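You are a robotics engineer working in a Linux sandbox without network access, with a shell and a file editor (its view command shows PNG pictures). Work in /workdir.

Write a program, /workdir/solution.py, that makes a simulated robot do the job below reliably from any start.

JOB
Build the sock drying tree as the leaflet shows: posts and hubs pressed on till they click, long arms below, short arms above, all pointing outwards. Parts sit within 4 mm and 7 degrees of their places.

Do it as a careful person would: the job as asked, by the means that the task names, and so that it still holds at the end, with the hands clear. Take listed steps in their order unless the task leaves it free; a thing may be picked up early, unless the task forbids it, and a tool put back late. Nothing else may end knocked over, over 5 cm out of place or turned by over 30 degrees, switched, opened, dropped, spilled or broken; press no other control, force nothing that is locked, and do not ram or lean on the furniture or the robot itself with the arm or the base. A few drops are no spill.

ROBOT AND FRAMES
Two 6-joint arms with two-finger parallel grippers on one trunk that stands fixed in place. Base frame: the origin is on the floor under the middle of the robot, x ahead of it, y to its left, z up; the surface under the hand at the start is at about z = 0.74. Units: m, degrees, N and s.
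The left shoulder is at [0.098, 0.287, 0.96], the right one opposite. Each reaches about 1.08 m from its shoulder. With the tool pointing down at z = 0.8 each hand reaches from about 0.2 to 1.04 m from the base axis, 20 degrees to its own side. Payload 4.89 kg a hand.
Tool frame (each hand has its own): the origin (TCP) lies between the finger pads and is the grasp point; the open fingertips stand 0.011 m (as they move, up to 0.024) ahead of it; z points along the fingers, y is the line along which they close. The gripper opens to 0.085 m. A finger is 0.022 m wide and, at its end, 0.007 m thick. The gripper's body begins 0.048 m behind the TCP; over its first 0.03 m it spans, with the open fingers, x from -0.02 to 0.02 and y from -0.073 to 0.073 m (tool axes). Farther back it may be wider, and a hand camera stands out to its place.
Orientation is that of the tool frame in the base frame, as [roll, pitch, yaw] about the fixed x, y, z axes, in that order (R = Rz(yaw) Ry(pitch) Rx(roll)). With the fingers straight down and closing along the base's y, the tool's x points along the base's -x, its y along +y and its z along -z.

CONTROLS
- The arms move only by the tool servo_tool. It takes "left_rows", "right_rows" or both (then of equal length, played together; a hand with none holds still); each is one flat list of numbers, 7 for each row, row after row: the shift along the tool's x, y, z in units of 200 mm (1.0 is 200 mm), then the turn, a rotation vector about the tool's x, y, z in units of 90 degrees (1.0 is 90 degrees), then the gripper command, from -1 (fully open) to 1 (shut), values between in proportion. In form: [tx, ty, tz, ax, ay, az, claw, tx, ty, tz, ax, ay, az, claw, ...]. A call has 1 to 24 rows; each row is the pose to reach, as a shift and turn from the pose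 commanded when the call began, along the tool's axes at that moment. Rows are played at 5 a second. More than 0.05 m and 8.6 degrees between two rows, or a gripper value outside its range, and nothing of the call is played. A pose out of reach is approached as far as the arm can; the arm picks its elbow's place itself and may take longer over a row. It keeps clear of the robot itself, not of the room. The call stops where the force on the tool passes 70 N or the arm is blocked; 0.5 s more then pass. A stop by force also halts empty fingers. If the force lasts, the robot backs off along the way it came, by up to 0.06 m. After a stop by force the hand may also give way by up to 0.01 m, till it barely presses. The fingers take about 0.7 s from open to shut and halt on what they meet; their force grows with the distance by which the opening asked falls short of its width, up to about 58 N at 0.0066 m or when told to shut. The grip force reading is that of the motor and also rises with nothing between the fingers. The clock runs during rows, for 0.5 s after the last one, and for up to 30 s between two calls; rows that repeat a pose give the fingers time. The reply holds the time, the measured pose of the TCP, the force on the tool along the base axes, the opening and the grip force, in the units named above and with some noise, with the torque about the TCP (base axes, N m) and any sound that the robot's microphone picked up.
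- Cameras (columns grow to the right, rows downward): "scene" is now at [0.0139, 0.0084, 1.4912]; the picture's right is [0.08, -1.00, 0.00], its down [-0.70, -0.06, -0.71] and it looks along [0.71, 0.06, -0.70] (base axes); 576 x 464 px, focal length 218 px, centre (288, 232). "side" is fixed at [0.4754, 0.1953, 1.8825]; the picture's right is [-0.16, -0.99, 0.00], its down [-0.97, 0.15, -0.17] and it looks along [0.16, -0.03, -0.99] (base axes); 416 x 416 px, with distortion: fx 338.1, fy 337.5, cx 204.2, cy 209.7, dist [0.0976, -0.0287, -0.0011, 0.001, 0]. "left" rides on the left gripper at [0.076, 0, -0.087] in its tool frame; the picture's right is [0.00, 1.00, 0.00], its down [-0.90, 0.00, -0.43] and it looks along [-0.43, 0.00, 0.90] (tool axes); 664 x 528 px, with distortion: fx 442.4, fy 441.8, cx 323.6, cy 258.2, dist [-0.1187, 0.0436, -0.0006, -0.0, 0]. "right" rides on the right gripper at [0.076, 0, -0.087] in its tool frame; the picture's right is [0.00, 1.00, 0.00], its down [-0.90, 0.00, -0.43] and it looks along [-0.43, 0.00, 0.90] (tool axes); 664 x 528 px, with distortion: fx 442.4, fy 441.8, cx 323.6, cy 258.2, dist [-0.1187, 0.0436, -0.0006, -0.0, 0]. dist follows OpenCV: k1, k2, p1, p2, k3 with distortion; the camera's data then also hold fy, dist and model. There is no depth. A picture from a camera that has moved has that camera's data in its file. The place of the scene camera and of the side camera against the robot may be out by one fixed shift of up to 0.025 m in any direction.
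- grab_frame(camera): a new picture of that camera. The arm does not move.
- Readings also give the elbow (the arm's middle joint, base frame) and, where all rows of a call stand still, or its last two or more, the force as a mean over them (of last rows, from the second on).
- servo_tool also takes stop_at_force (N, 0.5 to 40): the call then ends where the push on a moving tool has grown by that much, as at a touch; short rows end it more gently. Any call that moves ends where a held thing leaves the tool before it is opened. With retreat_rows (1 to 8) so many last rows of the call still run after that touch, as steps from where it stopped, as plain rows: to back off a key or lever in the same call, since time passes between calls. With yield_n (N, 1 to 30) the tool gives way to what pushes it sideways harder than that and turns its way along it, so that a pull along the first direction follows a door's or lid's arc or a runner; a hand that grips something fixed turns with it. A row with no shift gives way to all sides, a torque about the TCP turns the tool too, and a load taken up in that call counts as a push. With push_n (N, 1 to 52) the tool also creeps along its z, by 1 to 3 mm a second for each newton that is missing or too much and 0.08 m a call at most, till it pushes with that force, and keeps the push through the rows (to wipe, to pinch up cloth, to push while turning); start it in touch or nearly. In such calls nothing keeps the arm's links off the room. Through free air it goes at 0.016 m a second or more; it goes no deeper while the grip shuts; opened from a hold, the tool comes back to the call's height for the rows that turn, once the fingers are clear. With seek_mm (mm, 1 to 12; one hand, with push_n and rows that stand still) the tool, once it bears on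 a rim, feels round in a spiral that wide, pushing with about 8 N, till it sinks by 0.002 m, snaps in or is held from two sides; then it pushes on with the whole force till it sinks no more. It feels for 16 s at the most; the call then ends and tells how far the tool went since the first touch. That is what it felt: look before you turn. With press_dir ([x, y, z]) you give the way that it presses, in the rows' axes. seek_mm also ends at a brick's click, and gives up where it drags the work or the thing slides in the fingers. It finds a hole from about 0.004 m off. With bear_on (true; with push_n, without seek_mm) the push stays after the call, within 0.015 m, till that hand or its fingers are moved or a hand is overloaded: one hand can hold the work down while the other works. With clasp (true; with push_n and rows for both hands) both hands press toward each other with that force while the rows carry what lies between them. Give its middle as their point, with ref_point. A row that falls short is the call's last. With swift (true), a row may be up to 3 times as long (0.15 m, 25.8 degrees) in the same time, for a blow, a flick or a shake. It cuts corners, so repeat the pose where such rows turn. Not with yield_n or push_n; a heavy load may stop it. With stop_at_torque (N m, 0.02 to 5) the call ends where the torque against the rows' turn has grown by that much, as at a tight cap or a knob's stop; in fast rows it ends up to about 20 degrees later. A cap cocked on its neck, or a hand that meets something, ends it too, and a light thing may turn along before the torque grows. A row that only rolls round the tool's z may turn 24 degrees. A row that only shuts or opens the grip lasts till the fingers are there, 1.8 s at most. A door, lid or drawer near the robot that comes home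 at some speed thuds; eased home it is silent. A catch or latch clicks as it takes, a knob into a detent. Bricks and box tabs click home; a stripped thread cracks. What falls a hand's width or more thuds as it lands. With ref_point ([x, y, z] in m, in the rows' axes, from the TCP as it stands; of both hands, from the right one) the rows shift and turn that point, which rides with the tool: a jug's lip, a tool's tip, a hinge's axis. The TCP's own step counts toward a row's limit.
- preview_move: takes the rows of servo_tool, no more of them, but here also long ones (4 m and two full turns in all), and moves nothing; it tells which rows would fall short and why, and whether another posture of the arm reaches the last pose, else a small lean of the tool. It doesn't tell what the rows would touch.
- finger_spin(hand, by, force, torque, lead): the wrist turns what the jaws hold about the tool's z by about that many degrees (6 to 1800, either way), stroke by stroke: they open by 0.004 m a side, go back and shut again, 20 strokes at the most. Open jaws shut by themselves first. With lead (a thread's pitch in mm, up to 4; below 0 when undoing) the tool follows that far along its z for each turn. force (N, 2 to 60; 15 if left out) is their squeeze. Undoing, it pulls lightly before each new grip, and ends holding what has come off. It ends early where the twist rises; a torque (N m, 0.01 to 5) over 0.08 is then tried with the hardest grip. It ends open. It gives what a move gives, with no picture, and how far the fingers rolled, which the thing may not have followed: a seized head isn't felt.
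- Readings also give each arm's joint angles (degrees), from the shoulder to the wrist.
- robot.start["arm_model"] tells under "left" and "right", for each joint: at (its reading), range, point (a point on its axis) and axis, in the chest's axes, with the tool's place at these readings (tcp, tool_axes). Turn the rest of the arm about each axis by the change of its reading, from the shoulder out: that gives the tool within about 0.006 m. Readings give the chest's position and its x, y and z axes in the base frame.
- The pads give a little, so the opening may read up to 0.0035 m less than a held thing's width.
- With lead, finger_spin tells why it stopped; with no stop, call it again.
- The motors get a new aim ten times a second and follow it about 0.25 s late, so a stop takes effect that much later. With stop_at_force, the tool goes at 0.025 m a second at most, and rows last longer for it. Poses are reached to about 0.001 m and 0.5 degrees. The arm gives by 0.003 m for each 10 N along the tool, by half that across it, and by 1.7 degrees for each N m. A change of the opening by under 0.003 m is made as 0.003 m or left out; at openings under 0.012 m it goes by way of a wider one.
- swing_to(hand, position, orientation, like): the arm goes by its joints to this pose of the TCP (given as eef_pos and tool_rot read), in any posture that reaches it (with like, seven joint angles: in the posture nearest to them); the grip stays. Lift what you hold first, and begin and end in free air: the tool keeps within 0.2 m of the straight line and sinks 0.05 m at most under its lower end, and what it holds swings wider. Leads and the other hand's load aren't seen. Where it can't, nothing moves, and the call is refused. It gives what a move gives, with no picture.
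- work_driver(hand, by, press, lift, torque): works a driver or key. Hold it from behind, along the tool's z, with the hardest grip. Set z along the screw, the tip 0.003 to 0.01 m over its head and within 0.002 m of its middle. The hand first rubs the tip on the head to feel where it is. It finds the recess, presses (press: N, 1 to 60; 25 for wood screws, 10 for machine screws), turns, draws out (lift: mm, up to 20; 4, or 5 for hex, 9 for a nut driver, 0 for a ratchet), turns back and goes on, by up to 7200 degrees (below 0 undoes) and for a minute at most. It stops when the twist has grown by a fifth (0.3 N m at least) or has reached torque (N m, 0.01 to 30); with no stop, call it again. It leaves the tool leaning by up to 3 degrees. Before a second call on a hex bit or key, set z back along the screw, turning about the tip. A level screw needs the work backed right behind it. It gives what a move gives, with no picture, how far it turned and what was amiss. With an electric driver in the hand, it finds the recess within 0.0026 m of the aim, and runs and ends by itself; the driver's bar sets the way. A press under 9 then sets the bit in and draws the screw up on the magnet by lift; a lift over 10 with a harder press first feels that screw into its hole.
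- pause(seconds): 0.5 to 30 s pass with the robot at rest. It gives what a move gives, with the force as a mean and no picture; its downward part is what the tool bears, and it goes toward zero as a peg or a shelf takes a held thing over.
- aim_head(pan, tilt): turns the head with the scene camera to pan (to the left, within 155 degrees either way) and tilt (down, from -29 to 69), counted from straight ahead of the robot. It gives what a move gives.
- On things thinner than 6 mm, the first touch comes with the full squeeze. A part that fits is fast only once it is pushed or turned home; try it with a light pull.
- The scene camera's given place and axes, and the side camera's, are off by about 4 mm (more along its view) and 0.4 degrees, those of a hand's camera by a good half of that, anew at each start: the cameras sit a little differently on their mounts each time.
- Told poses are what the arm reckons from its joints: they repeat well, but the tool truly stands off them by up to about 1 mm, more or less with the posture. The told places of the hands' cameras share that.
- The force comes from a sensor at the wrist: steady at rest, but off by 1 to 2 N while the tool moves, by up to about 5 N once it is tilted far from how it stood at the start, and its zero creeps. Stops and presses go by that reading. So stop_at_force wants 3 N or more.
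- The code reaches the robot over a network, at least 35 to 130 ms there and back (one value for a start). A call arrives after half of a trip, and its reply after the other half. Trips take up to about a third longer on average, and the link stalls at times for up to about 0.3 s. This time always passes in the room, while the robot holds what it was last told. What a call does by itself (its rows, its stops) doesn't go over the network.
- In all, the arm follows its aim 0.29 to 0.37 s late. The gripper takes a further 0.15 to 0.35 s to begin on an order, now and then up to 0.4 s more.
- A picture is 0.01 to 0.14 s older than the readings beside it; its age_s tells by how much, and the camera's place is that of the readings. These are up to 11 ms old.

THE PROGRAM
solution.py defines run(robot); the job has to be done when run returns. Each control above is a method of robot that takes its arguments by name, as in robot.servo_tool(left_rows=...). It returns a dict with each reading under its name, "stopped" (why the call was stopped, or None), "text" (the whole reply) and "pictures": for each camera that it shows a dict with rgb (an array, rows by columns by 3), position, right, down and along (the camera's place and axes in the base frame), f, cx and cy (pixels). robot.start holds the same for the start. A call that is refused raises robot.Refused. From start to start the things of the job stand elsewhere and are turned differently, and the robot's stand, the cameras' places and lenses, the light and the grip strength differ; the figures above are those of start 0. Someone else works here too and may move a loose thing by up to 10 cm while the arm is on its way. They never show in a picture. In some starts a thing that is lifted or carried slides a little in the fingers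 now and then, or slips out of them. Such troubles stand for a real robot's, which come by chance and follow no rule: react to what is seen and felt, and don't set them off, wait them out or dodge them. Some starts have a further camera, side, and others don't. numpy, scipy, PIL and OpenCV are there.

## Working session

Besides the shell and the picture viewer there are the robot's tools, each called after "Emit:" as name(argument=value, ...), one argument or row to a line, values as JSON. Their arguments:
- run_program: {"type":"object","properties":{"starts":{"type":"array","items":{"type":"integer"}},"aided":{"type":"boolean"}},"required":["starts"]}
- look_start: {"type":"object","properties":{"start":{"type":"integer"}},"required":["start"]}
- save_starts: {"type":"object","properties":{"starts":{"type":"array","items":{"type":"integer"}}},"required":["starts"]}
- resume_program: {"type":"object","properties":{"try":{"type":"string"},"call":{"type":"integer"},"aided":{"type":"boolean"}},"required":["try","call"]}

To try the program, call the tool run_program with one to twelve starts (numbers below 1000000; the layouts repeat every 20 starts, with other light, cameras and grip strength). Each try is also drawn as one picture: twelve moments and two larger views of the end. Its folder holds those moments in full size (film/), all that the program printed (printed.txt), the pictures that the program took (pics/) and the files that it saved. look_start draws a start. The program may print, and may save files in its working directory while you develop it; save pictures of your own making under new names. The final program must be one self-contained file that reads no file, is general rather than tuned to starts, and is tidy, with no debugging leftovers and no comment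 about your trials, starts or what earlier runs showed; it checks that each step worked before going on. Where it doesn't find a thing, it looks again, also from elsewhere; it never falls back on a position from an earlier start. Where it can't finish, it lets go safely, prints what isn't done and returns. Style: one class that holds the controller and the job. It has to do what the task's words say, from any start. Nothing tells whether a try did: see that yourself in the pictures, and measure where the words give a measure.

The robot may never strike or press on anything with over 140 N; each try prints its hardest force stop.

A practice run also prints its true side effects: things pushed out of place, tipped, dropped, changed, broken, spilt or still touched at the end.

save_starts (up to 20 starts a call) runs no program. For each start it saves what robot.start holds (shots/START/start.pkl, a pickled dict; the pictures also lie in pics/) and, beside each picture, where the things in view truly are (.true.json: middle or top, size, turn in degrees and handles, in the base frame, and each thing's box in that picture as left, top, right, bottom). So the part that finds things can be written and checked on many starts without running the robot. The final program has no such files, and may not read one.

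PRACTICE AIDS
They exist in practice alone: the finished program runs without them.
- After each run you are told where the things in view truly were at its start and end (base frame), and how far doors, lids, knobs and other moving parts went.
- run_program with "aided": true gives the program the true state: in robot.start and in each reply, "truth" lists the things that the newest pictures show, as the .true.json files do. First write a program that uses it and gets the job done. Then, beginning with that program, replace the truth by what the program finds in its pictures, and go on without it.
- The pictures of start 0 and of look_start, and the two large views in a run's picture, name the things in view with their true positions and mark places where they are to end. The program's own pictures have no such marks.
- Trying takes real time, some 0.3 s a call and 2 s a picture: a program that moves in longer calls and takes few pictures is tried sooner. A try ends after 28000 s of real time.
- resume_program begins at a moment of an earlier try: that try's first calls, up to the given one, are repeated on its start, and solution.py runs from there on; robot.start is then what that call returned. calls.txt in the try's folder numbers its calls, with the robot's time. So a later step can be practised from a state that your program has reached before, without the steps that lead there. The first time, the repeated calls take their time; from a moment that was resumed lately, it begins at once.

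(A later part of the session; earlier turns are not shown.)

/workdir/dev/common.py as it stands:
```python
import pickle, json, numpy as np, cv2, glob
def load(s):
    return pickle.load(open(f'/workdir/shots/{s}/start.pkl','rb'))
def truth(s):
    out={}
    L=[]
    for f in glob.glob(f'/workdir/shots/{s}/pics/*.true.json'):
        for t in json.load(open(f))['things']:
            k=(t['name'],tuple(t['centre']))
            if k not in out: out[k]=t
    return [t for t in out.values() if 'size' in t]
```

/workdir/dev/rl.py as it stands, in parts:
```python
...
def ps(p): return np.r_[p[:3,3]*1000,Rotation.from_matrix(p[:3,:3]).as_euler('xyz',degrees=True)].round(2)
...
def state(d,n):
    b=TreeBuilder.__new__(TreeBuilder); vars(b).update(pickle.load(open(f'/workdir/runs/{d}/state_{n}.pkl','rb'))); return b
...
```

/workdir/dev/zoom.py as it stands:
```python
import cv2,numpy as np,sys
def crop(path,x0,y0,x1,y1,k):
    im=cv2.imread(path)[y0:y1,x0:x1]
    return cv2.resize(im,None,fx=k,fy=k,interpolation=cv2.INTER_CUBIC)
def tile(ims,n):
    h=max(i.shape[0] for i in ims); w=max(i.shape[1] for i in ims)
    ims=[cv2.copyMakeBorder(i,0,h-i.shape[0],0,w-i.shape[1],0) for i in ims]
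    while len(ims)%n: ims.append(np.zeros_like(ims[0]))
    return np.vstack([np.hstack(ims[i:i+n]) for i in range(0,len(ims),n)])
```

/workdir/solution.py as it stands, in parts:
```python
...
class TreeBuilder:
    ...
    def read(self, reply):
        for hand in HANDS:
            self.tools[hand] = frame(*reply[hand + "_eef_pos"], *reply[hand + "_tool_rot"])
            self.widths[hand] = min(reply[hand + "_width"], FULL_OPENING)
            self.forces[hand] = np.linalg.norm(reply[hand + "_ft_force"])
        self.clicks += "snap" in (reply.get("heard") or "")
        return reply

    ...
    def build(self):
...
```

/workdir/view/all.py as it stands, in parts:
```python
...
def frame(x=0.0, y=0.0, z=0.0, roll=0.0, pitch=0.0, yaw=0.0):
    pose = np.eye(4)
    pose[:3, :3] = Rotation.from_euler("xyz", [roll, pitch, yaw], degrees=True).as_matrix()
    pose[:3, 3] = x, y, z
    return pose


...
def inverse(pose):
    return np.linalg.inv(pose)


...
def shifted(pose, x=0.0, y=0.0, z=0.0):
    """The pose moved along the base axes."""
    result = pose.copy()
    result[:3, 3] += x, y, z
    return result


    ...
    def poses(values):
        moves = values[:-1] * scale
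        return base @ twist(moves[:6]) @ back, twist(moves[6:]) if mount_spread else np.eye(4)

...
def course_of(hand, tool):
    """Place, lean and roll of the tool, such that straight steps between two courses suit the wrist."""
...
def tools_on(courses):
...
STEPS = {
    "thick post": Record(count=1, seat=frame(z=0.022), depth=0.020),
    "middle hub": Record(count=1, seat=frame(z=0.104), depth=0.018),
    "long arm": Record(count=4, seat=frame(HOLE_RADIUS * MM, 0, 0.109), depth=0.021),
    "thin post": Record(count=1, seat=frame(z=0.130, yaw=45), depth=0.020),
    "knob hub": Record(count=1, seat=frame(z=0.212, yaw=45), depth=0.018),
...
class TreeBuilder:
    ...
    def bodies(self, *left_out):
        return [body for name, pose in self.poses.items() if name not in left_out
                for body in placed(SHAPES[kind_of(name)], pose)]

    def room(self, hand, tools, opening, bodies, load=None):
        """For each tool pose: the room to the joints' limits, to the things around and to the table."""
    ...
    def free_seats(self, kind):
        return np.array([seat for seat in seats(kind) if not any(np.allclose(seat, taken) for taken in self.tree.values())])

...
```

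```bash
cd /workdir/dev/src; cat p7_steps.py; cat ../rl.py; cat ../ed.py; cat ../sum.sh
```

```text
    # ----- Handling -----

    def is_holding(self, hand):
        return abs(self.widths[hand] - GRASPS[kind_of(self.loads[hand].name)].width) < 0.004

    def pick(self, hand, name, grasp):
        """Looks at the part twice on the way to it, takes it and lifts it."""
        kind, planned = kind_of(name), self.poses[name]
        ways = GRASPS[kind]
        hold = ways.tools[grasp]
        self.picks[name] += 1
        if self.picks[name] > MOST_PICKS:
            raise RuntimeError(f"the {kind} has been tried too often")
        self.openings[hand] = min(self.openings[hand], ways.opening)
        for backs in ((HOVER, CLOSE, 0.03, 2 * HOVER), (CLOSE, 0.03)):
            self.travel(hand, *(self.poses[name] @ hold @ frame(z=-back) for back in backs))
            if self.openings[hand] < ways.opening:
                self.set_fingers(hand, ways.opening)
            self.locate([self.look(hand)], name)
            if distance(self.poses[name], planned) > 0.02 or angle(self.poses[name], planned) > 10:
                raise RuntimeError(f"the {kind} has been moved")
        target = self.poses[name] @ hold
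        self.move(hand, target @ frame(z=-0.03))
        if self.feel(hand, target, 7):
            raise RuntimeError(f"the fingers met something on the way to the {kind}")
        self.set_fingers(hand, 0)
        if abs(self.widths[hand] - ways.width) > 0.004:
            raise RuntimeError(f"the fingers did not close on the {kind}")
        offset = untwist(inverse(self.tools[hand]) @ target) * [1, 0, 1, 0, 1, 0]
        self.loads[hand] = Record(name=name, grip=twist(offset) @ inverse(hold))
        self.rack.pop(name, None)
        del self.poses[name]
        self.move(hand, shifted(self.aims[hand], z=LIFT))
        if not self.is_holding(hand):
            raise RuntimeError(f"the {kind} has slipped in the fingers")

    def release(self, hand, pose):
        """Opens the fingers and draws them clear, leaving the load at that pose."""
        name = self.loads.pop(hand).name
        self.poses[name] = pose
        self.set_fingers(hand, GRASPS[kind_of(name)].opening)
        self.move(hand, self.aims[hand] @ frame(z=-CLOSE))

    def put_down(self, hand, spot, outcome):
        """Lowers the load to the spot till it touches, lets go, and sees that it has come to rest as the outcome."""
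        load = self.loads[hand]

        def aim(height):
            return shifted(spot @ inverse(load.grip), z=height)

        self.travel(hand, aim(LIFT))
        self.weigh_up(hand, self.look(hand))
        self.move(hand, aim(LIFT - 0.005))
        if not self.feel(hand, aim(0.005), 7):
            self.feel(hand, aim(-0.012), 4, 0.001)
        elif self.is_holding(hand):
            self.weigh_up(hand, self.look(hand))
        self.release(hand, outcome)
        self.locate([self.look(hand)], load.name)

    def lose(self, hand):
        """Notes the hand's load as astray since it was last held."""
        load = self.loads.pop(hand)
        self.poses[load.name] = self.tools[hand] @ load.grip
        self.astray.append(load.name)

    def lay_down(self, hand):
        """Lowers the load, however it hangs, where the table is the most free, and lets go at the touch."""
        tool, points = self.aims[hand], map_points()[::3, ::3].reshape(-1, 3)
        free = np.minimum(map_value(self.table_edge, points), gaps(as_balls(points + 0.012 * UP), self.bodies(), 0.15))
        shifts = (points - tool[:3, 3])[np.argsort(0.1 * np.linalg.norm(points - tool[:3, 3], axis=1) - free)]
        self.travel(hand, *(shifted(tool, x, y, z + 0.24) for x, y, z in shifts[:150]))
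        self.feel(hand, shifted(self.aims[hand], z=-0.23), 4, 0.01)
        self.lose(hand)
        self.set_fingers(hand, min(self.widths[hand] + 0.022, FULL_OPENING))
        self.move(hand, self.aims[hand] @ frame(z=-CLOSE))

    def shift_aside(self, name):
        """Carries the part to a better spot, or else a loose part that is near enough to be in the way."""
        balls = carried(part_balls(kind_of(name)), self.poses[name][None])
        gap_to = {other: gaps(balls, placed(SHAPES[kind_of(other)], pose), 0.06).min() for other, pose in self.poses.items()
                  if other != name and other not in self.tree and other not in self.rack}
        for part in [name] + sorted((other for other in gap_to if gap_to[other] < 0.06), key=gap_to.get):
            way = self.choose_spot(part, 0.03 if part == name else 0.06)
            if way:
                _log("spot", part, way.hand, way.grasp, _ps(way.spot), round(way.cost, 2))
                self.pick(way.hand, part, way.grasp)
                return self.put_down(way.hand, way.spot, way.outcome)
        raise RuntimeError(f"no hand can move the {kind_of(name)} to a better spot")

    def line_up(self, hand, seat):
        """Brings the load to just above its seat, by pictures that show both; gives the tool's pose at home."""
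        load = self.loads[hand]
        step = STEPS[kind_of(load.name)]

        def aim(height):
            return shifted(self.poses["foot"] @ seat @ inverse(load.grip), z=step.depth + height)

        self.travel(hand, aim(0.018) @ frame(x=-0.04 if step.count == 1 else -0.022), aim(0.018))
        views = []
        for _ in range(5):
            view = self.look(hand)
            if not self.weigh_up(hand, view):
                raise RuntimeError(f"the {kind_of(load.name)} is not seen between the fingers")
            views = views[:1] + [self.past_load(hand, view)]
            self.locate(views, "foot", list(trunk_of(self.tree))[-2:])
            if len(views) > 1 and distance(self.tools[hand], aim(0.007)) < 0.002:
                return aim(-step.depth)
            if distance(self.poses["foot"], self.site) > 0.02:
                raise RuntimeError("the tree has been moved")
            if self.feel(hand, aim(0.007), 6):
                raise RuntimeError(f"the {kind_of(load.name)} met something above its seat")
        raise RuntimeError(f"the {kind_of(load.name)} does not settle over its seat")

    def push(self, hand, force):
        down = [float(value) for value in -self.tools[hand][2, :3]]
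        self.play(hand, [self.aims[hand]] * 7, push_n=force, press_dir=down)

    def left_over(self, hand, home):
        return self.tools[hand][2, 3] - home[2, 3]

    def enter(self, hand, home, depth):
        """Lowers the load into its seat, feeling about for it if need be; gives the tool's pose at home."""
        rim = depth - 0.0035
        for x, y in PROBES:
            aim = home @ frame(x * MM, y * MM)
            self.move(hand, shifted(aim, z=max(depth, rim) + 0.004))
            self.feel(hand, shifted(aim, z=-0.002), 4, 0.002)
            self.dbg = (f"touch {x} {y}", self.loads[hand].name, self.left_over(hand, home))
            rim = max(rim, self.left_over(hand, home))
            self.push(hand, 8)
            self.dbg = ("push", self.loads[hand].name, self.left_over(hand, home))
            if not self.is_holding(hand):
                break
            if self.left_over(hand, home) < rim - 0.005:
                return aim
            self.move(hand, shifted(aim, z=max(depth, rim) + 0.007))
        raise RuntimeError(f"the {kind_of(self.loads[hand].name)} did not enter its seat")

    def press_on(self, hand, home, clicks):
        """Presses harder and harder till a click is heard; without one, a light pull tells whether the load is fast."""
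        for force in (20, 35, 50, 52):
            if self.clicks == clicks:
                self.push(hand, force)
                self.dbg = (f"press {force}", self.loads[hand].name, self.left_over(hand, home))
        if self.clicks > clicks:
            return True
        self.move(hand, self.tools[hand])
        return self.feel(hand, shifted(self.aims[hand], z=0.008), 4, 0.0005)

    def ease_in(self, hand, home, mouth):
        """Rocks an arm whose peg jams about the hole's mouth, till it slides down."""
        for tilt in (-2, -2, -2, 8):
            if self.left_over(hand, home) > 0.0025:
                self.move(hand, shifted(mouth @ frame(pitch=tilt) @ inverse(mouth) @ self.tools[hand], z=0.002))
                self.push(hand, 8)
                self.dbg = (f"ease {tilt}", self.loads[hand].name, self.left_over(hand, home))
        if self.left_over(hand, home) > 0.009:
            raise RuntimeError(f"the {kind_of(self.loads[hand].name)} jams in its seat")

    def insert(self, hand, seat):
        """Puts the load into its seat and lets go.  It counts as built in if it is fast, or felt and seen to sit."""
        name = self.loads[hand].name
        step = STEPS[kind_of(name)]
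        home, clicks = self.line_up(hand, seat), self.clicks
        home, place = self.enter(hand, home, step.depth), self.poses["foot"] @ seat
        if step.count > 1:
            self.ease_in(hand, home, place @ frame(z=step.depth))
        elif self.press_on(hand, home, clicks):
            self.tree[name] = seat
            return self.release(hand, place)
        left_over = self.left_over(hand, home)
        self.release(hand, shifted(place, z=max(left_over - 0.001, 0)))
        self.locate([self.look(hand)], name)
        _log("   seated", name, _ps(inverse(place) @ self.poses[name]))
        x, y, z = (self.poses[name] - place)[:3, 3]
        is_seen_home = np.hypot(x, y) < 0.004 and -0.006 < z < 0.003 and angle(self.poses[name], place) < 5
        if step.count == 1 or left_over > 0.0035 or not is_seen_home:
            raise RuntimeError(f"the {kind_of(name)} is not home in its seat")
        self.tree[name], self.poses[name] = seat, place

    # ----- The job -----

    def prepare_site(self):
        """Clears a site, makes every part fit to be fetched, and stands the foot there."""
        for hand in HANDS:
            if hand not in self.calibrated:
                self.calibrate(hand)
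        self.site = self.choose_site()
        _log("site", _ps(self.site), self.dbg)
        for kind in STEPS:
            for step in self.assignment(kind, self.site):
                if not step.hand:
                    self.shift_aside(step.name)
        if self.site is not self.poses["foot"]:
            way = self.foot_transfer(self.site, self.bodies("foot"))
            self.pick(way.hand, "foot", way.grasp)
            self.put_down(way.hand, way.spot, way.spot)
            for hand in HANDS:
                self.calibrate(hand)

    def add_part(self, kind):
        """Takes one step towards having all the parts of that kind in the tree."""
        if len(self.tree) == 1 and distance(self.poses["foot"], self.site) > 0.02:
            self.prepare_site()
        self.site = self.poses["foot"]
        step = min(self.assignment(kind, self.site), key=lambda step: self.is_on_table(step.name))
        if step.hand:
            self.pick(step.hand, step.name, step.grasp)
            self.insert(step.hand, step.seat)
        else:
            self.shift_aside(step.name)

    def lift_clear(self, hand):
        """Feels its way up with a load that may have swung, and away from the tree if it catches there."""
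        load = self.loads[hand]
        outwards = 0.05 * unit((self.tools[hand] - self.site)[:3, 3] * [1, 1, 0])
        if self.tools[hand][2, 3] < TABLE + 0.33 and self.feel(hand, shifted(self.aims[hand], z=CLOSE), 4, 0.002):
            self.feel(hand, shifted(self.aims[hand], *outwards), 4, 0.002)
            self.feel(hand, shifted(self.aims[hand], z=CLOSE), 4, 0.002)
        if not self.weigh_up(hand, self.look(hand)):
            x, _, z = middle_of(SHAPES[kind_of(load.name)], inverse(PADS) @ load.grip)
            load.grip = swung(load.grip, -np.degrees(np.arctan2(x, z)) * (abs(x) > LEAST_LEVER))

    def withdraw(self, hand):
        """Notes a load that is gone as astray, and draws the hand clear of whatever it is near."""
        if hand in self.loads:
            self.set_fingers(hand, 0)
            if self.widths[hand] > 0.003:
                return self.lift_clear(hand)
            self.lose(hand)
        if self.openings[hand] == 0:
            self.set_fingers(hand, min(self.widths[hand] + 0.022, FULL_OPENING))
        room = self.room(hand, self.tools[hand][None], self.widths[hand], self.bodies())[0]
        if room[1] < 0.015 or room[2] < 0.04:
            self.feel(hand, self.aims[hand] @ frame(z=-CLOSE), 7)

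    def regain(self, is_urgent):
        """Gets back to a state with the hands empty and every thing's place known."""
        for hand in HANDS:
            self.withdraw(hand)
        self.search()
        for hand, load in list(self.loads.items()):
            way = None if is_urgent else self.choose_spot(load.name)
            if way:
                self.put_down(hand, way.spot, way.outcome)
            else:
                self.lay_down(hand)
                self.search()

    def attempt(self, step, *arguments):
        """Does the step and tells whether it worked.  After a setback things are set in order again."""
        for failures in range(MOST_IN_A_ROW + 1):
            try:
                if failures:
                    self.regain(failures > 3)
                else:
                    step(*arguments)
                return not failures
            except (RuntimeError, self.robot.Refused) as trouble:
                _log("TROUBLE", self.robot.n, trouble)
                self.setbacks += 1
                if failures == MOST_IN_A_ROW or self.setbacks > MOST_SETBACKS:
                    raise

    def build(self):
        self.attempt(self.search)
        while not self.attempt(self.prepare_site):
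            pass
        for kind in STEPS:
            while any(name not in self.tree for name in names_of(kind)):
                self.attempt(self.add_part, kind)
        for hand in HANDS:
            self.park(hand)
# replay helpers
import sys,pickle,time,glob,json; sys.path.insert(0,'/workdir/dev')
import os; os.environ['OMP_NUM_THREADS']=os.environ['OPENBLAS_NUM_THREADS']='1'
_src=''.join(open(f).read() for f in sorted(glob.glob('/workdir/dev/src/p[1-9]*.py'))); open('/workdir/view/all.py','w').write(_src); exec(compile(_src,'/workdir/view/all.py','exec'))
from zoom import tile
from common import load,truth
np.set_printoptions(precision=4,suppress=True,linewidth=200)
def readlog(d):
    out=[]
    with open(sorted(glob.glob(f'/workdir/runs/{d}*'))[0]+'/log.pkl','rb') as f:
        while True:
            try: n,name,kw,r=pickle.load(f)
            except EOFError: break
            out.append(Record(n=n,name=name,kw=kw,r=r))
    return out
def dec(r):
    r=dict(r)
    if r.get('pictures'): r['pictures']={k:{**p,'rgb':cv2.imdecode(p['rgb'],1)} for k,p in r['pictures'].items()}
    return r
class Fake:
    def __init__(s,log): s.log=log; s.start=dec(log[0].r)
    def grab_frame(s,camera): return dec(s.cur.r)
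def builder(log): return TreeBuilder(Fake(log))
def view_at(b,n):
    log=b.robot.log
    for e in log[:n]:
        if 'left_eef_pos' in e.r: b.read(e.r)
    b.robot.cur=log[n]; return b.look(log[n].kw['camera'])
def frames(log): return [e.n for e in log if e.name=='grab_frame']
def bgr(v): return np.clip(v.rgb[:,:,::-1]*(0.6+0.4*v.usable[...,None])*1.15,0,255).astype(np.uint8)
def over(v,shape,others=(),k=3,crop=True):
    e=visible_edges(v,shape,list(others)); im=cv2.resize(bgr(v),None,fx=k,fy=k,interpolation=cv2.INTER_CUBIC)
    if not len(e.place): return im
    m=match_edges(v,e,2); uv=project(v,e.place)
    for u,o,w in zip(uv,m.offset,m.weight): cv2.circle(im,tuple(np.round((u+.5)*k-.5).astype(int)),1,(0,255,0) if abs(o)<1 and w>.2 else (255,0,255),-1)
    lo=np.clip((uv.min(0)-12)*k,0,None).astype(int); hi=((uv.max(0)+12)*k).astype(int)
    return im[lo[1]:hi[1],lo[0]:hi[0]] if crop else im
def fitto(im,w,h):
    k=min(w/im.shape[1],h/im.shape[0]); return cv2.resize(im,None,fx=k,fy=k,interpolation=cv2.INTER_AREA)
def ps(p): return np.r_[p[:3,3]*1000,Rotation.from_matrix(p[:3,:3]).as_euler('xyz',degrees=True)].round(2)
def pm(v):
    col=dict(teal=(255,255,0),orange=(0,128,255),wood=(0,0,160),white=(255,255,255),black=(255,0,255),table=(0,80,0))
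    return (sum(v.paints[k][...,None]*np.array(c) for k,c in col.items())*(0.4+0.6*v.usable[...,None])).clip(0,255).astype(np.uint8)
NAME={'round foot':'foot','post holder':'holder'}
def true_pose(t):
    k=NAME.get(t['name'],t['name']); c=t['centre']; yaw=t.get('yaw',0)
    if k in('knob hub','thin post'): yaw+=45
    p=frame(c[0],c[1],c[2]-t['size'][2]/2,yaw=yaw)
    if k=='long arm': p=p@frame(-0.08275)
    if k=='short arm': p=p@frame(-0.05775)
    return k,p
import re
def devlines(d): return open(sorted(glob.glob(f'/workdir/runs/{d}*'))[0]+'/dev.txt').read().split('\n')
def seats_of(d,L,upto=10**9):
    out={}
    for l in devlines(d):
        m=re.match(r'\s*\[(\d+)\] calibrate .*\[([^\[]*)\]\s*$',l)
        if m:
            v=eval(m[2]); h=L[int(m[1])].kw['camera']
            if int(m[1])<=upto: out[h]=out.get(h,np.eye(4))@frame(*np.array(v[:3])*MM,*v[3:])
    return out
def events(d,what):
    out=[]
    for l in devlines(d):
        m=re.match(r'\s*\[(\d+)\] '+what+r' ([a-z ]+\d?) \[([^\]]*)\] sc (\S+) f (\S+)',l)
        if m: v=eval(m[3]); out.append(Record(n=int(m[1]),name=m[2].strip(),pose=frame(*np.array(v[:3])*MM,*v[3:]),v=v,sc=float(m[4]),f=float(m[5])))
    return out

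def set_mounts(b,d,L,upto=10**9):
    if not hasattr(b,'m0'): b.m0=dict(b.mounts)
    c=seats_of(d,L,upto); b.calibrated=set(c); b.mounts={h:b.m0[h]@c.get(h,np.eye(4)) for h in HANDS}
def state(d,n):
    b=TreeBuilder.__new__(TreeBuilder); vars(b).update(pickle.load(open(f'/workdir/runs/{d}/state_{n}.pkl','rb'))); return b
def _log(*a): print(*a)
def _ps(p): return ps(p).round(1).tolist()
P={i:'/workdir/dev/src/'+n for i,n in enumerate(('p1_shapes.py','p2_vision.py','p3_space.py','p4_job.py','p5_robot.py','p6_plan.py','p7_steps.py','p8_job.py'),1)}
def sub(i,a,b):
    s=open(P[i]).read(); assert s.count(a)==1,(i,s.count(a),a); open(P[i],'w').write(s.replace(a,b))
def between(i,a,b,new):
    s=open(P[i]).read(); x=s.index(a); y=s.index(b,x) if b else len(s); open(P[i],'w').write(s[:x]+new+s[y:])
#!/bin/bash
cd /workdir
for d in runs/$1_*; do echo -n "$d: "; grep -h "TROUBLE\|touch [-0-9]\|Error" $d/dev.txt | grep -v "touch 0 0\|^    " | cut -c1-110 | uniq | head -${2:-14} | awk '{ printf "%s |", $0 }' | sed 's/long arm/L/g; s/short arm/S/g; s/TROUBLE/T/g; s/ the / /g; s/is not where it was/NW/g; s/stopped in row [0-9]* ([a-z]* hand)://g; s/; commanded[^|]*//g'; echo; done
```

```bash
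cd /workdir; dev/sum.sh 016 20; ls runs/016_start19; tail -60 runs/016_start19/dev.txt | cut -c1-170; cat dev/t31.py dev/t34.py
```

```text
runs/016_start0: T 185 left hand  held thing left tool|T 227 L has slid far in fingers |T 377 right hand  held thing left tool|T 433 S NW |
runs/016_start1: 
runs/016_start10: 
runs/016_start12: T 138 left hand  held thing left tool|T 370 right hand  held thing left tool|T 410 right hand  held thing left tool|T 458 S has slid far in fingers |
runs/016_start13: 
runs/016_start14: 
runs/016_start15: 
runs/016_start16: T 111 foot NW |T 140 middle hub NW |T 146 middle hub NW |T 152 middle hub NW |T 158 middle hub NW |T 165 middle hub NW |T 171 middle hub NW |T 185 foot NW |T 203 middle hub NW |T 339 knob hub NW |T 347 knob hub NW |T 355 knob hub NW |T 363 knob hub NW |T 371 knob hub NW |T 377 knob hub NW |T 385 knob hub NW |T 393 knob hub NW |T 432 foot NW |T 442 S has slid far in fingers |T 488 foot NW |
runs/016_start17: T 295 S has slid far in fingers |T 330 S NW |
runs/016_start18: T 131 left hand  held thing left tool|T 258 left hand  held thing left tool|
runs/016_start19: T 332 right hand has no free route |T 351 right hand has no free route |T 370 right hand has no free route |T 389 right hand has no free route |T 408 right hand has no free route |T 427 right hand has no free route |T 446 right hand has no free route |T 465 right hand has no free route |T 484 right hand has no free route |T 503 right hand has no free route |T 522 right hand has no free route |T 541 right hand has no free route |T 552 S has been tried too often |RuntimeError: S has been tried too often |
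calls.txt
dev.txt
film
film.png
log.pkl
pics
printed.txt
solution.py
state_332.pkl
state_351.pkl
state_370.pkl
state_389.pkl
state_408.pkl
state_427.pkl
state_446.pkl
state_465.pkl
state_484.pkl
state_503.pkl
state_522.pkl
state_541.pkl
[552 t=1078.5] pick right short arm 4 0
TROUBLE 552 the short arm has been tried too often
[552 t=1078.5] pick right short arm 4 0
TROUBLE 552 the short arm has been tried too often
[552 t=1078.5] pick right short arm 4 0
TROUBLE 552 the short arm has been tried too often
[552 t=1078.5] pick right short arm 4 0
TROUBLE 552 the short arm has been tried too often
[552 t=1078.5] pick right short arm 4 0
TROUBLE 552 the short arm has been tried too often
[552 t=1078.5] pick right short arm 4 0
TROUBLE 552 the short arm has been tried too often
[552 t=1078.5] pick right short arm 4 0
TROUBLE 552 the short arm has been tried too often
[552 t=1078.5] pick right short arm 4 0
TROUBLE 552 the short arm has been tried too often
[552 t=1078.5] pick right short arm 4 0
TROUBLE 552 the short arm has been tried too often
[552 t=1078.5] pick right short arm 4 0
TROUBLE 552 the short arm has been tried too often
[552 t=1078.5] pick right short arm 4 0
TROUBLE 552 the short arm has been tried too often
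[552 t=1078.5] pick right short arm 4 0
TROUBLE 552 the short arm has been tried too often
[552 t=1078.5] pick right short arm 4 0
TROUBLE 552 the short arm has been tried too often
[552 t=1078.5] pick right short arm 4 0
TROUBLE 552 the short arm has been tried too often
[552 t=1078.5] pick right short arm 4 0
TROUBLE 552 the short arm has been tried too often
[552 t=1078.5] pick right short arm 4 0
TROUBLE 552 the short arm has been tried too often
[552 t=1078.5] pick right short arm 4 0
TROUBLE 552 the short arm has been tried too often
[552 t=1078.5] pick right short arm 4 0
TROUBLE 552 the short arm has been tried too often
[552 t=1078.5] pick right short arm 4 0
TROUBLE 552 the short arm has been tried too often
[552 t=1078.5] pick right short arm 4 0
TROUBLE 552 the short arm has been tried too often
Traceback (most recent call last):
  File "solution.py", line 1718, in run
    try: b.build()
         ~~~~~~~^^
  File "solution.py", line 1667, in build
    self.attempt(self.add_part, kind)
    ~~~~~~~~~~~~^^^^^^^^^^^^^^^^^^^^^
  File "solution.py", line 1653, in attempt
    step(*arguments)
    ~~~~^^^^^^^^^^^^
  File "solution.py", line 1604, in add_part
    self.pick(step.hand, step.name, step.grasp)
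    ~~~~~~~~~^^^^^^^^^^^^^^^^^^^^^^^^^^^^^^^^^^
  File "solution.py", line 1709, in pick
    _log(f'[{s.robot.n} t={s.robot.t}] pick', hand, name, grasp); return super().pick(hand, name, grasp)
                                                                         ~~~~~~~~~~~~^^^^^^^^^^^^^^^^^^^
  File "solution.py", line 1408, in pick
    raise RuntimeError(f"the {kind} has been tried too often")
RuntimeError: the short arm has been tried too often

from rl import *
b=state('015_start12',390); h='right'; ld=b.loads[h]
way=b.choose_spot(ld.name); print(way.cost,ps(way.spot)); goal=shifted(way.spot@inverse(ld.grip),z=LIFT); print(ps(goal), ps(b.aims[h]))
print(b.room(h,np.array([b.aims[h],goal]),b.widths[h],b.bodies(),ld), course_of(h,b.aims[h]),course_of(h,goal))
s,e=course_of(h,b.aims[h]),course_of(h,goal)
for z in (1.082,1.15,1.2):
    p=np.vstack([np.linspace(s,[*s[:2],z,*s[3:]],3),np.linspace([*s[:2],z,*s[3:]],[*e[:2],z,*e[3:]],8),np.linspace([*e[:2],z,*e[3:]],e,6)])
    print(z,b.room(h,tools_on(p),b.widths[h],b.bodies(),ld).T.round(3))
from rl import *
b=state('015_start12',390); h='right'; ld=b.loads[h]
way=b.choose_spot(ld.name); goal=shifted(way.spot@inverse(ld.grip),z=LIFT)
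t=time.time(); print(b.route(h,goal),time.time()-t)
ld.grip=inverse(GRASPS['short arm'].tools[0]); b.aims[h]=frame(.76,-.183,.835,180,0,116.2)
t=time.time(); print(b.route(h,frame(.5717,.0255,1.0295,180,0,-.7)),time.time()-t)
```

```bash
cd /workdir/dev; grep -n -B14 -A3 "TROUBLE 332" ../runs/016_start19/dev.txt | cut -c1-170; cat > t35.py <<'E'
from rl import *
b=state('016_start19',332); h='right'; ld=b.loads[h]; print(ld.name, ps(ld.grip), ps(b.poses['foot']))
step=STEPS['short arm']
for seat in b.free_seats('short arm'):
    aim=lambda height: shifted(b.poses["foot"] @ seat @ inverse(ld.grip), z=step.depth + height)
    for g in (aim(0.018)@frame(x=-0.022),aim(0.018),aim(0.007),aim(-step.depth)):
        print(ps(g), b.room(h,g[None],b.widths[h],b.bodies(),ld), course_of(h,g))
print(ps(b.aims[h]),course_of(h,b.aims[h]), b.room(h,b.aims[h][None],b.widths[h],b.bodies(),ld))
s,e=course_of(h,b.aims[h]),course_of(h,aim(0.018))
for z in (1.03,1.082,1.15,1.2):
    p=np.vstack([np.linspace(s,[*s[:2],z,*s[3:]],3),np.linspace([*s[:2],z,*s[3:]],[*e[:2],z,*e[3:]],8),np.linspace([*e[:2],z,*e[3:]],e,6)])
    print(z,b.room(h,tools_on(p),b.widths[h],b.bodies(),ld).T.round(3))
E
python t35.py
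```

```text
150-  [305] sight short arm 1 [604.2, -165.2, 740.0, 0.0, 0.0, -157.2] sc 0.88 f 0.95 v 1.00 
151-  [307] sight short arm 1 [604.0, -165.3, 740.0, 0.0, 0.0, -157.1] sc 0.88 f 0.93 v 1.00 
152-  [313] load short arm 1 [-0.0, 0.1, -0.0, -0.1, -0.1, -0.2] sc 0.93 f 0.77 v 0.80 
153-  [313] sight foot [767.3, -50.4, 740.0, 0.0, 0.0, 59.8] sc 0.83 f 0.83 v 0.82 
154-  [315] load short arm 1 [-0.0, 0.0, 0.0, -0.0, -0.0, -0.0] sc 0.92 f 0.72 v 0.80 
155-  [315] sight foot [767.3, -50.5, 740.0, 0.0, 0.0, 59.8] sc 0.84 f 0.86 v 0.90 
156-  [317 t=670.7] stopped=stopped in row 14 (left hand): the force on the tool changed by as much as was asked; the commanded pose now l heard=None
157-  [317] touch 0 0 short arm 1 1.8
158-  [318] push short arm 1 1.4
159-  [322] sight short arm 1 [745.0, -56.5, 955.9, -0.1, 1.6, -165.2] sc 0.94 f 0.95 v 0.86 
160-   seated short arm 1 [1.6, 0.0, -1.1, -0.1, 1.6, 0.0]
161-[322 t=677.2] pick right short arm 4 0
162-  [326] sight short arm 4 [501.3, -534.7, 740.0, 0.0, 0.0, -38.8] sc 0.89 f 0.98 v 1.00 
163-  [328] sight short arm 4 [501.5, -534.9, 740.0, 0.0, 0.0, -38.8] sc 0.90 f 0.99 v 1.00 
164:TROUBLE 332 the right hand has no free route
165-  [335] load short arm 4 [0.0, -0.1, 0.1, -0.0, -0.2, -0.1] sc 0.94 f 0.88 v 0.77 
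166-  [337] load short arm 4 [-0.0, 0.0, 0.0, -0.1, 0.0, -0.0] sc 0.93 f 0.92 v 0.77 
167-  [340 t=717.0] stopped=stopped in row 8 (right hand): the force on the tool changed by as much as was asked; the commanded pose now l heard=None
short arm 4 [ 32.33   0.    35.1  180.    -0.   180.  ] [767.29 -50.53 740.     0.     0.    59.76]
[ 840.62  -31.21 1031.1  -180.      0.   -165.24] [[-0.0156  0.0201  0.2542]] [ 0.8406 -0.0312  1.0311  0.     -0.      0.2576]
[ 819.34  -36.82 1031.1  -180.      0.   -165.24] [[0.0046 0.0031 0.2542]] [ 0.8193 -0.0368  1.0311  0.     -0.      0.2576]
[ 819.34  -36.82 1020.1  -180.      0.   -165.24] [[0.0088 0.0031 0.2432]] [ 0.8193 -0.0368  1.0201  0.     -0.      0.2576]
[ 819.34  -36.82  992.1  -180.      0.   -165.24] [[ 0.0189 -0.0125  0.2152]] [ 0.8193 -0.0368  0.9921  0.     -0.      0.2576]
[ 526.44 -555.08  834.95 -179.93   -0.03  141.33] [ 0.5264 -0.5551  0.8349 -0.0006  0.0011 -0.6749] [[0.1652 0.04   0.058 ]]
1.03 [[0.165 0.18  0.18  0.18  0.18  0.18  0.18  0.18  0.129 0.069 0.005 0.005 0.005 0.005 0.005 0.005 0.005]
 [0.04  0.04  0.04  0.04  0.04  0.04  0.04  0.04  0.002 0.011 0.003 0.003 0.003 0.003 0.003 0.003 0.003]
 [0.058 0.156 0.253 0.253 0.253 0.253 0.253 0.253 0.253 0.253 0.253 0.253 0.253 0.254 0.254 0.254 0.254]]
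1.082 [[ 0.165  0.18   0.18   0.18   0.18   0.18   0.18   0.157  0.104  0.046 -0.017 -0.017 -0.012 -0.008 -0.004  0.001  0.005]
 [ 0.04   0.04   0.04   0.04   0.04   0.04   0.04   0.04   0.04   0.04   0.04   0.04   0.033  0.023  0.013  0.005  0.003]
 [ 0.058  0.182  0.305  0.305  0.305  0.305  0.305  0.305  0.305  0.305  0.305  0.305  0.295  0.285  0.275  0.264  0.254]]
1.15 [[ 0.165  0.18   0.18   0.18   0.18   0.18   0.16   0.116  0.066  0.011 -0.049 -0.049 -0.037 -0.026 -0.015 -0.005  0.005]
 [ 0.04   0.04   0.04   0.04   0.04   0.04   0.04   0.04   0.04   0.04   0.04   0.04   0.04   0.04   0.04   0.016  0.003]
 [ 0.058  0.216  0.373  0.373  0.373  0.373  0.373  0.373  0.373  0.373  0.373  0.373  0.349  0.326  0.302  0.278  0.254]]
1.2 [[ 0.165  0.18   0.18   0.18   0.18   0.159  0.125  0.084  0.036 -0.017 -0.075 -0.075 -0.057 -0.04  -0.024 -0.009  0.005]
 [ 0.04   0.04   0.04   0.04   0.04   0.04   0.04   0.04   0.04   0.04   0.04   0.04   0.04   0.04   0.04   0.026  0.003]
 [ 0.058  0.241  0.423  0.423  0.423  0.423  0.423  0.423  0.423  0.423  0.423  0.423  0.389  0.356  0.322  0.288  0.254]]
```

View /workdir/runs/016_start19/film.png

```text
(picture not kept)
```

```bash
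cd /workdir/dev; grep -l "choose_site" *.py; cat t24.py; cat t24.sh; grep -h "^site" ../runs/01[56]_*/dev.txt | head -40; ls ../shots | head -30
```

```text
sol_015.py
t3.py
from rl import *
import rl
fl=float(sys.argv[1]); sx,sz=eval(sys.argv[2])
def cases(d):
    L=readlog(d); b=builder(L); lines=devlines(d); grasp=None
    for i,l in enumerate(lines):
        m=re.match(r'\[(\d+) t=.*pick (\w+) ([a-z ]+\d?) (\d+)$',l)
        if m: grasp=int(m[4]); h=m[2]; g0=None; print(); print(d[-8:],m[1],m[2][0],m[3],grasp,end=': ')
        m=re.match(r'\s*\[(\d+)\] touch (\S+) (\S+) .* (\S+)$',l)
        if m: print(f'T{m[2]}={m[4]}',end=' ')
        m=re.match(r'\s*\[(\d+)\] sight ([a-z ]+\d?) \[([^\]]*)\]',l)
        if m and grasp is not None and g0 is None: v=eval(m[3]); seen=(int(m[1]),frame(*np.array(v[:3])*MM,*v[3:]))
        m=re.match(r'\s*\[(\d+)\] load ([a-z ]+\d?) \[',l)
        if not m: continue
        n=int(m[1]); kind=kind_of(m[2].strip())
        if kind=='foot': g0=1; continue
        if g0 is None:
            hold=GRASPS[kind].tools[grasp]; r=L[seen[0]+3].r; T=frame(*r[h+'_eef_pos'],*r[h+'_tool_rot'])
            pose=seen[1]@IN_HOLDER[kind] if 'post' in kind else seen[1]
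            off=untwist(inverse(T)@pose@hold)*[1,0,1,0,1,0]; g0=twist(off)@inverse(hold)
        set_mounts(b,d,L,n); v=view_at(b,n); tool=b.tools[h]
        others=placed(gripper_shape(b.widths[h]+0.001),tool); v.usable=v.framed
        if 'arm' in kind and tool[2,3]>0.87:
            P=tool@g0; top=0.74+(0.104 if kind=='long arm' else 0.212); c=apply(P,[-0.0215,0,0])
            others+=placed(SHAPES['middle hub' if kind=='long arm' else 'knob hub'],frame(c[0],c[1],top,yaw=yaw_of(P)))
        yield kind,v,tool,g0,others
if __name__=='__main__':
  for d in sys.argv[3:]:
    for kind,v,tool,g0,others in cases(d):
        shape=SHAPES[kind]; out=[]
        e=middle_of(shape,g0)[0]; swing=abs(e)>0.01
        starts=[(-np.sign(e)*p,0) for p in (0,2,4,6,9)] if swing else [(0,z) for z in (0,2,4,8)]
        spread=(sx,1,sz,.3,3,.3) if swing else (sx,1,3,.3,.3,.3)
        for p,z in starts:
            g=frame(z=.007+z*MM)@frame(pitch=p)@frame(z=-.007)@g0
            r=fit([v],shape,tool@g,spread,others,reaches=(6,4,3,2,2),pivot=inverse(g)@frame(z=.007),flanks=fl)
            q=ps(frame(z=-.007)@inverse(tool)@r.pose@inverse(g0)@frame(z=.007)); out.append((round(r.support,1),round(r.found,2),q[0].round(1),q[2].round(1),q[4].round(1)))
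        k=int(np.argmax([o[0] for o in out]))
        print('({2} {3} {4} f{1})'.format(*out[k]), '' if k==0 or abs(out[k][4]-out[0][4])+abs(out[k][3]-out[0][3])<.6 else '[first {3} {4} ds{5:.1f}]'.format(*out[0],out[k][0]-out[0][0]),end=' ')
(python t24.py $1 $2 014_start1 014_start2 014_start3 014_start4 014_start8 > ../view/o1.txt &  python t24.py $1 $2 014_start5 014_start6 > ../view/o2.txt; wait); cat ../view/o1.txt ../view/o2.txt | grep "(" | sed 's/4_start//' | grep -v "hub\|short arm 2 [12]"
site [615.0, 100.0, 740.0, 0.0, 0.0, 45.0] 3.700655797108361
site [540.0, -25.0, 740.0, 0.0, 0.0, 45.0] 1.685474744797558
site [740.0, -25.0, 740.0, 0.0, 0.0, 75.0] 2.465447332665155
site [690.0, 25.0, 740.0, 0.0, 0.0, 75.0] 4.617612451641396
site [665.0, 25.0, 740.0, 0.0, 0.0, 45.0] 1.6401830878788504
site [715.0, -75.0, 740.0, 0.0, 0.0, 30.0] 1.8634169085745922
site [657.3, 114.0, 740.0, -0.0, -0.0, 28.4] 2.5272340363148076
site [715.0, 175.0, 740.0, 0.0, 0.0, 15.0] 3.6167127671706303
site [615.0, 125.0, 740.0, 0.0, 0.0, 75.0] 2.9474394404271638
site [640.0, -0.0, 740.0, 0.0, 0.0, 30.0] 2.2421619645027793
site [665.0, -100.0, 740.0, 0.0, 0.0, 45.0] 1.6404129880711984
site [690.0, 100.0, 740.0, 0.0, 0.0, 60.0] 3.507285256546738
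site [615.0, 100.0, 740.0, 0.0, 0.0, 45.0] 3.7123193038481794
site [540.0, -25.0, 740.0, 0.0, 0.0, 45.0] 2.5703921794881213
site [690.0, 25.0, 740.0, 0.0, 0.0, 75.0] 4.617581269284765
site [715.0, 100.0, 740.0, 0.0, 0.0, 45.0] 5.20763236138629
site [740.0, 75.0, 740.0, 0.0, 0.0, 0.0] 2.4621267464788907
site [740.0, -75.0, 740.0, 0.0, 0.0, 30.0] 4.572398641277337
site [615.0, 175.0, 740.0, 0.0, 0.0, 15.0] 3.6730950833313196
site [615.6, 175.1, 740.0, 0.0, 0.0, 15.2] 0.44444444444444897
site [715.0, 50.0, 740.0, 0.0, 0.0, 30.0] 2.4859986446693982
site [715.0, -25.0, 740.0, 0.0, 0.0, 15.0] 1.4721364500228082
site [765.0, -50.0, 740.0, 0.0, 0.0, 60.0] 2.1902730735727998
0
1
10
11
12
13
14
15
16
17
18
19
2
3
4
5
6
7
8
9
```

```bash
cd /workdir/dev; cat replay.py; cat t3.py; ls ../runs
```

```text
# replay.py solution_file run n  -> pickles the builder's state at the first TROUBLE at/after call n
import os; os.environ['OMP_NUM_THREADS']=os.environ['OPENBLAS_NUM_THREADS']='1'
import sys,pickle,cv2,glob
src=open(sys.argv[1]).read(); G={'__name__':'sol'}; exec(src,G)
d=sys.argv[2]; stops=[int(a) for a in sys.argv[3:]]
f=open(f'/workdir/runs/{d}/log.pkl','rb')
def nxt():
    n,name,kw,r=pickle.load(f)
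    if r.get('pictures'): r['pictures']={k:{**p,'rgb':cv2.imdecode(p['rgb'],1)} for k,p in r['pictures'].items()}
    return name,r
class R:
    Refused=KeyError
    def __init__(s): s.start=nxt()[1]; s.n=0; s.t=0
    def __getattr__(s,name):
        def call(**kw):
            s.n+=1; nm,r=nxt(); assert nm==name,(s.n,nm,name); return r
        return call
def log(*a):
    if a[0]=='TROUBLE' and a[1]>=stops[0]:
        pickle.dump({k:v for k,v in vars(b).items() if k not in('robot','dbg')},open(f'/workdir/runs/{d}/state_{a[1]}.pkl','wb')); print(a); stops.pop(0)
        if not stops: sys.exit()
G['_log']=log
b=G['TreeBuilder'](R()); b.build()
exec(open('/workdir/dev/rl.py').read())
def synthetic(s):
    b=TreeBuilder(Record(start=load(s))); T=truth(s); cnt={}
    P=dict()
    for t in T:
        k,p=true_pose(t)
        if 'arm' in k: cnt[k]=cnt.get(k,0)+1; P[f'{k} {cnt[k]}']=p
        else: P[k]=p
    if 'holder' not in P: P['holder']=P['thick post']@inverse(IN_HOLDER['thick post'])
    if distance(P['holder']@IN_HOLDER['thick post'],P['thick post'])>.01: P['holder']=P['holder']@frame(yaw=180)
    lf=P.pop('leaflet',None); b.poses=P; b.note('holder',P['holder'])
    xs=[apply(bd.pose,bd.corners) for bd in b.bodies()]; xs=np.concatenate(xs)
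    if lf is None: lf=frame(xs[np.abs(xs[:,1])<.25,0].max()+.12,0.03,TABLE,yaw=-90)
    m=map_points(); l=np.abs(apply(inverse(lf),m)); x0=min(xs[:,0].min()-.03,lf[0,3]-.57)
    b.table_seen=(m[...,0]>x0)&(m[...,0]<x0+.71)&(np.abs(m[...,1]-(xs[:,1].max()+xs[:,1].min())/2)<.69)&~((l[...,0]<.21)&(l[...,1]<.097))
    b.map_table(); return b
if __name__=='__main__' and 'NOMAIN' not in globals():
  for s in map(int,sys.argv[1:]):
    b=synthetic(s); t=time.time()
    try: site=b.choose_site()
    except RuntimeError as e: print(s,e); continue
    steps=[st for k in STEPS for st in b.assignment(k,site)]
    print(s,f'{time.time()-t:.1f}s cost {b.dbg:.2f} moved {distance(site,b.poses["foot"]):.2f}',ps(site)[[0,1,5]],''.join(st.hand[0] if st.hand else '*' for st in steps),flush=True)
014_start1
014_start2
014_start3
014_start4
014_start5
014_start6
014_start7
014_start8
015_start1
015_start10
015_start11
015_start12
015_start2
015_start3
015_start4
015_start7
015_start8
015_start9
016_start0
016_start1
016_start10
016_start12
016_start13
016_start14
016_start15
016_start16
016_start17
016_start18
016_start19
```

```bash
cd /workdir/dev; mkdir -p states; cat > snap.py <<'E'
# snap.py run -> pickles the builder's state at the first choose_site
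import os; os.environ['OMP_NUM_THREADS']=os.environ['OPENBLAS_NUM_THREADS']='1'
import sys,pickle,cv2,glob
d=sys.argv[1]
src=open(f'/workdir/runs/{d}/solution.py').read(); G={'__name__':'sol'}; exec(src,G)
f=open(f'/workdir/runs/{d}/log.pkl','rb')
def nxt():
    n,name,kw,r=pickle.load(f)
    if r.get('pictures'): r['pictures']={k:{**p,'rgb':cv2.imdecode(p['rgb'],1)} for k,p in r['pictures'].items()}
    return name,r
class R:
    Refused=KeyError
    def __init__(s): s.start=nxt()[1]; s.n=0; s.t=0
    def __getattr__(s,name):
        def call(**kw):
            s.n+=1; nm,r=nxt(); assert nm==name,(s.n,nm,name); return r
        return call
G['_log']=lambda *a:None
def dump(self):
    pickle.dump({k:v for k,v in vars(self).items() if k not in('robot','dbg')},open(f'/workdir/dev/states/{d.split("start")[1]}.pkl','wb')); print(d,'ok'); sys.exit()
G['TreeBuilder'].choose_site=dump
b=G['TreeBuilder'](R()); b.build()
E
time (for d in 015_start2 015_start3 015_start4 015_start7 015_start8 015_start9 015_start11 014_start5 014_start6 016_start0 016_start1 016_start10 016_start12 016_start13 016_start14 016_start15 016_start16 016_start17 016_start18 016_start19; do echo $d; done | xargs -P2 -n1 timeout 200 python snap.py 2>&1 | tail -30)
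```

```text
015_start3 ok
015_start2 ok
015_start4 ok
015_start7 ok
015_start8 ok
015_start9 ok
015_start11 ok
014_start5 ok
014_start6 ok
016_start0 ok
016_start10 ok
016_start1 ok
016_start12 ok
016_start13 ok
016_start14 ok
016_start15 ok
016_start16 ok
016_start17 ok
016_start18 ok
016_start19 ok
real	5m27.281s
user	10m26.986s
sys	0m4.810s
```

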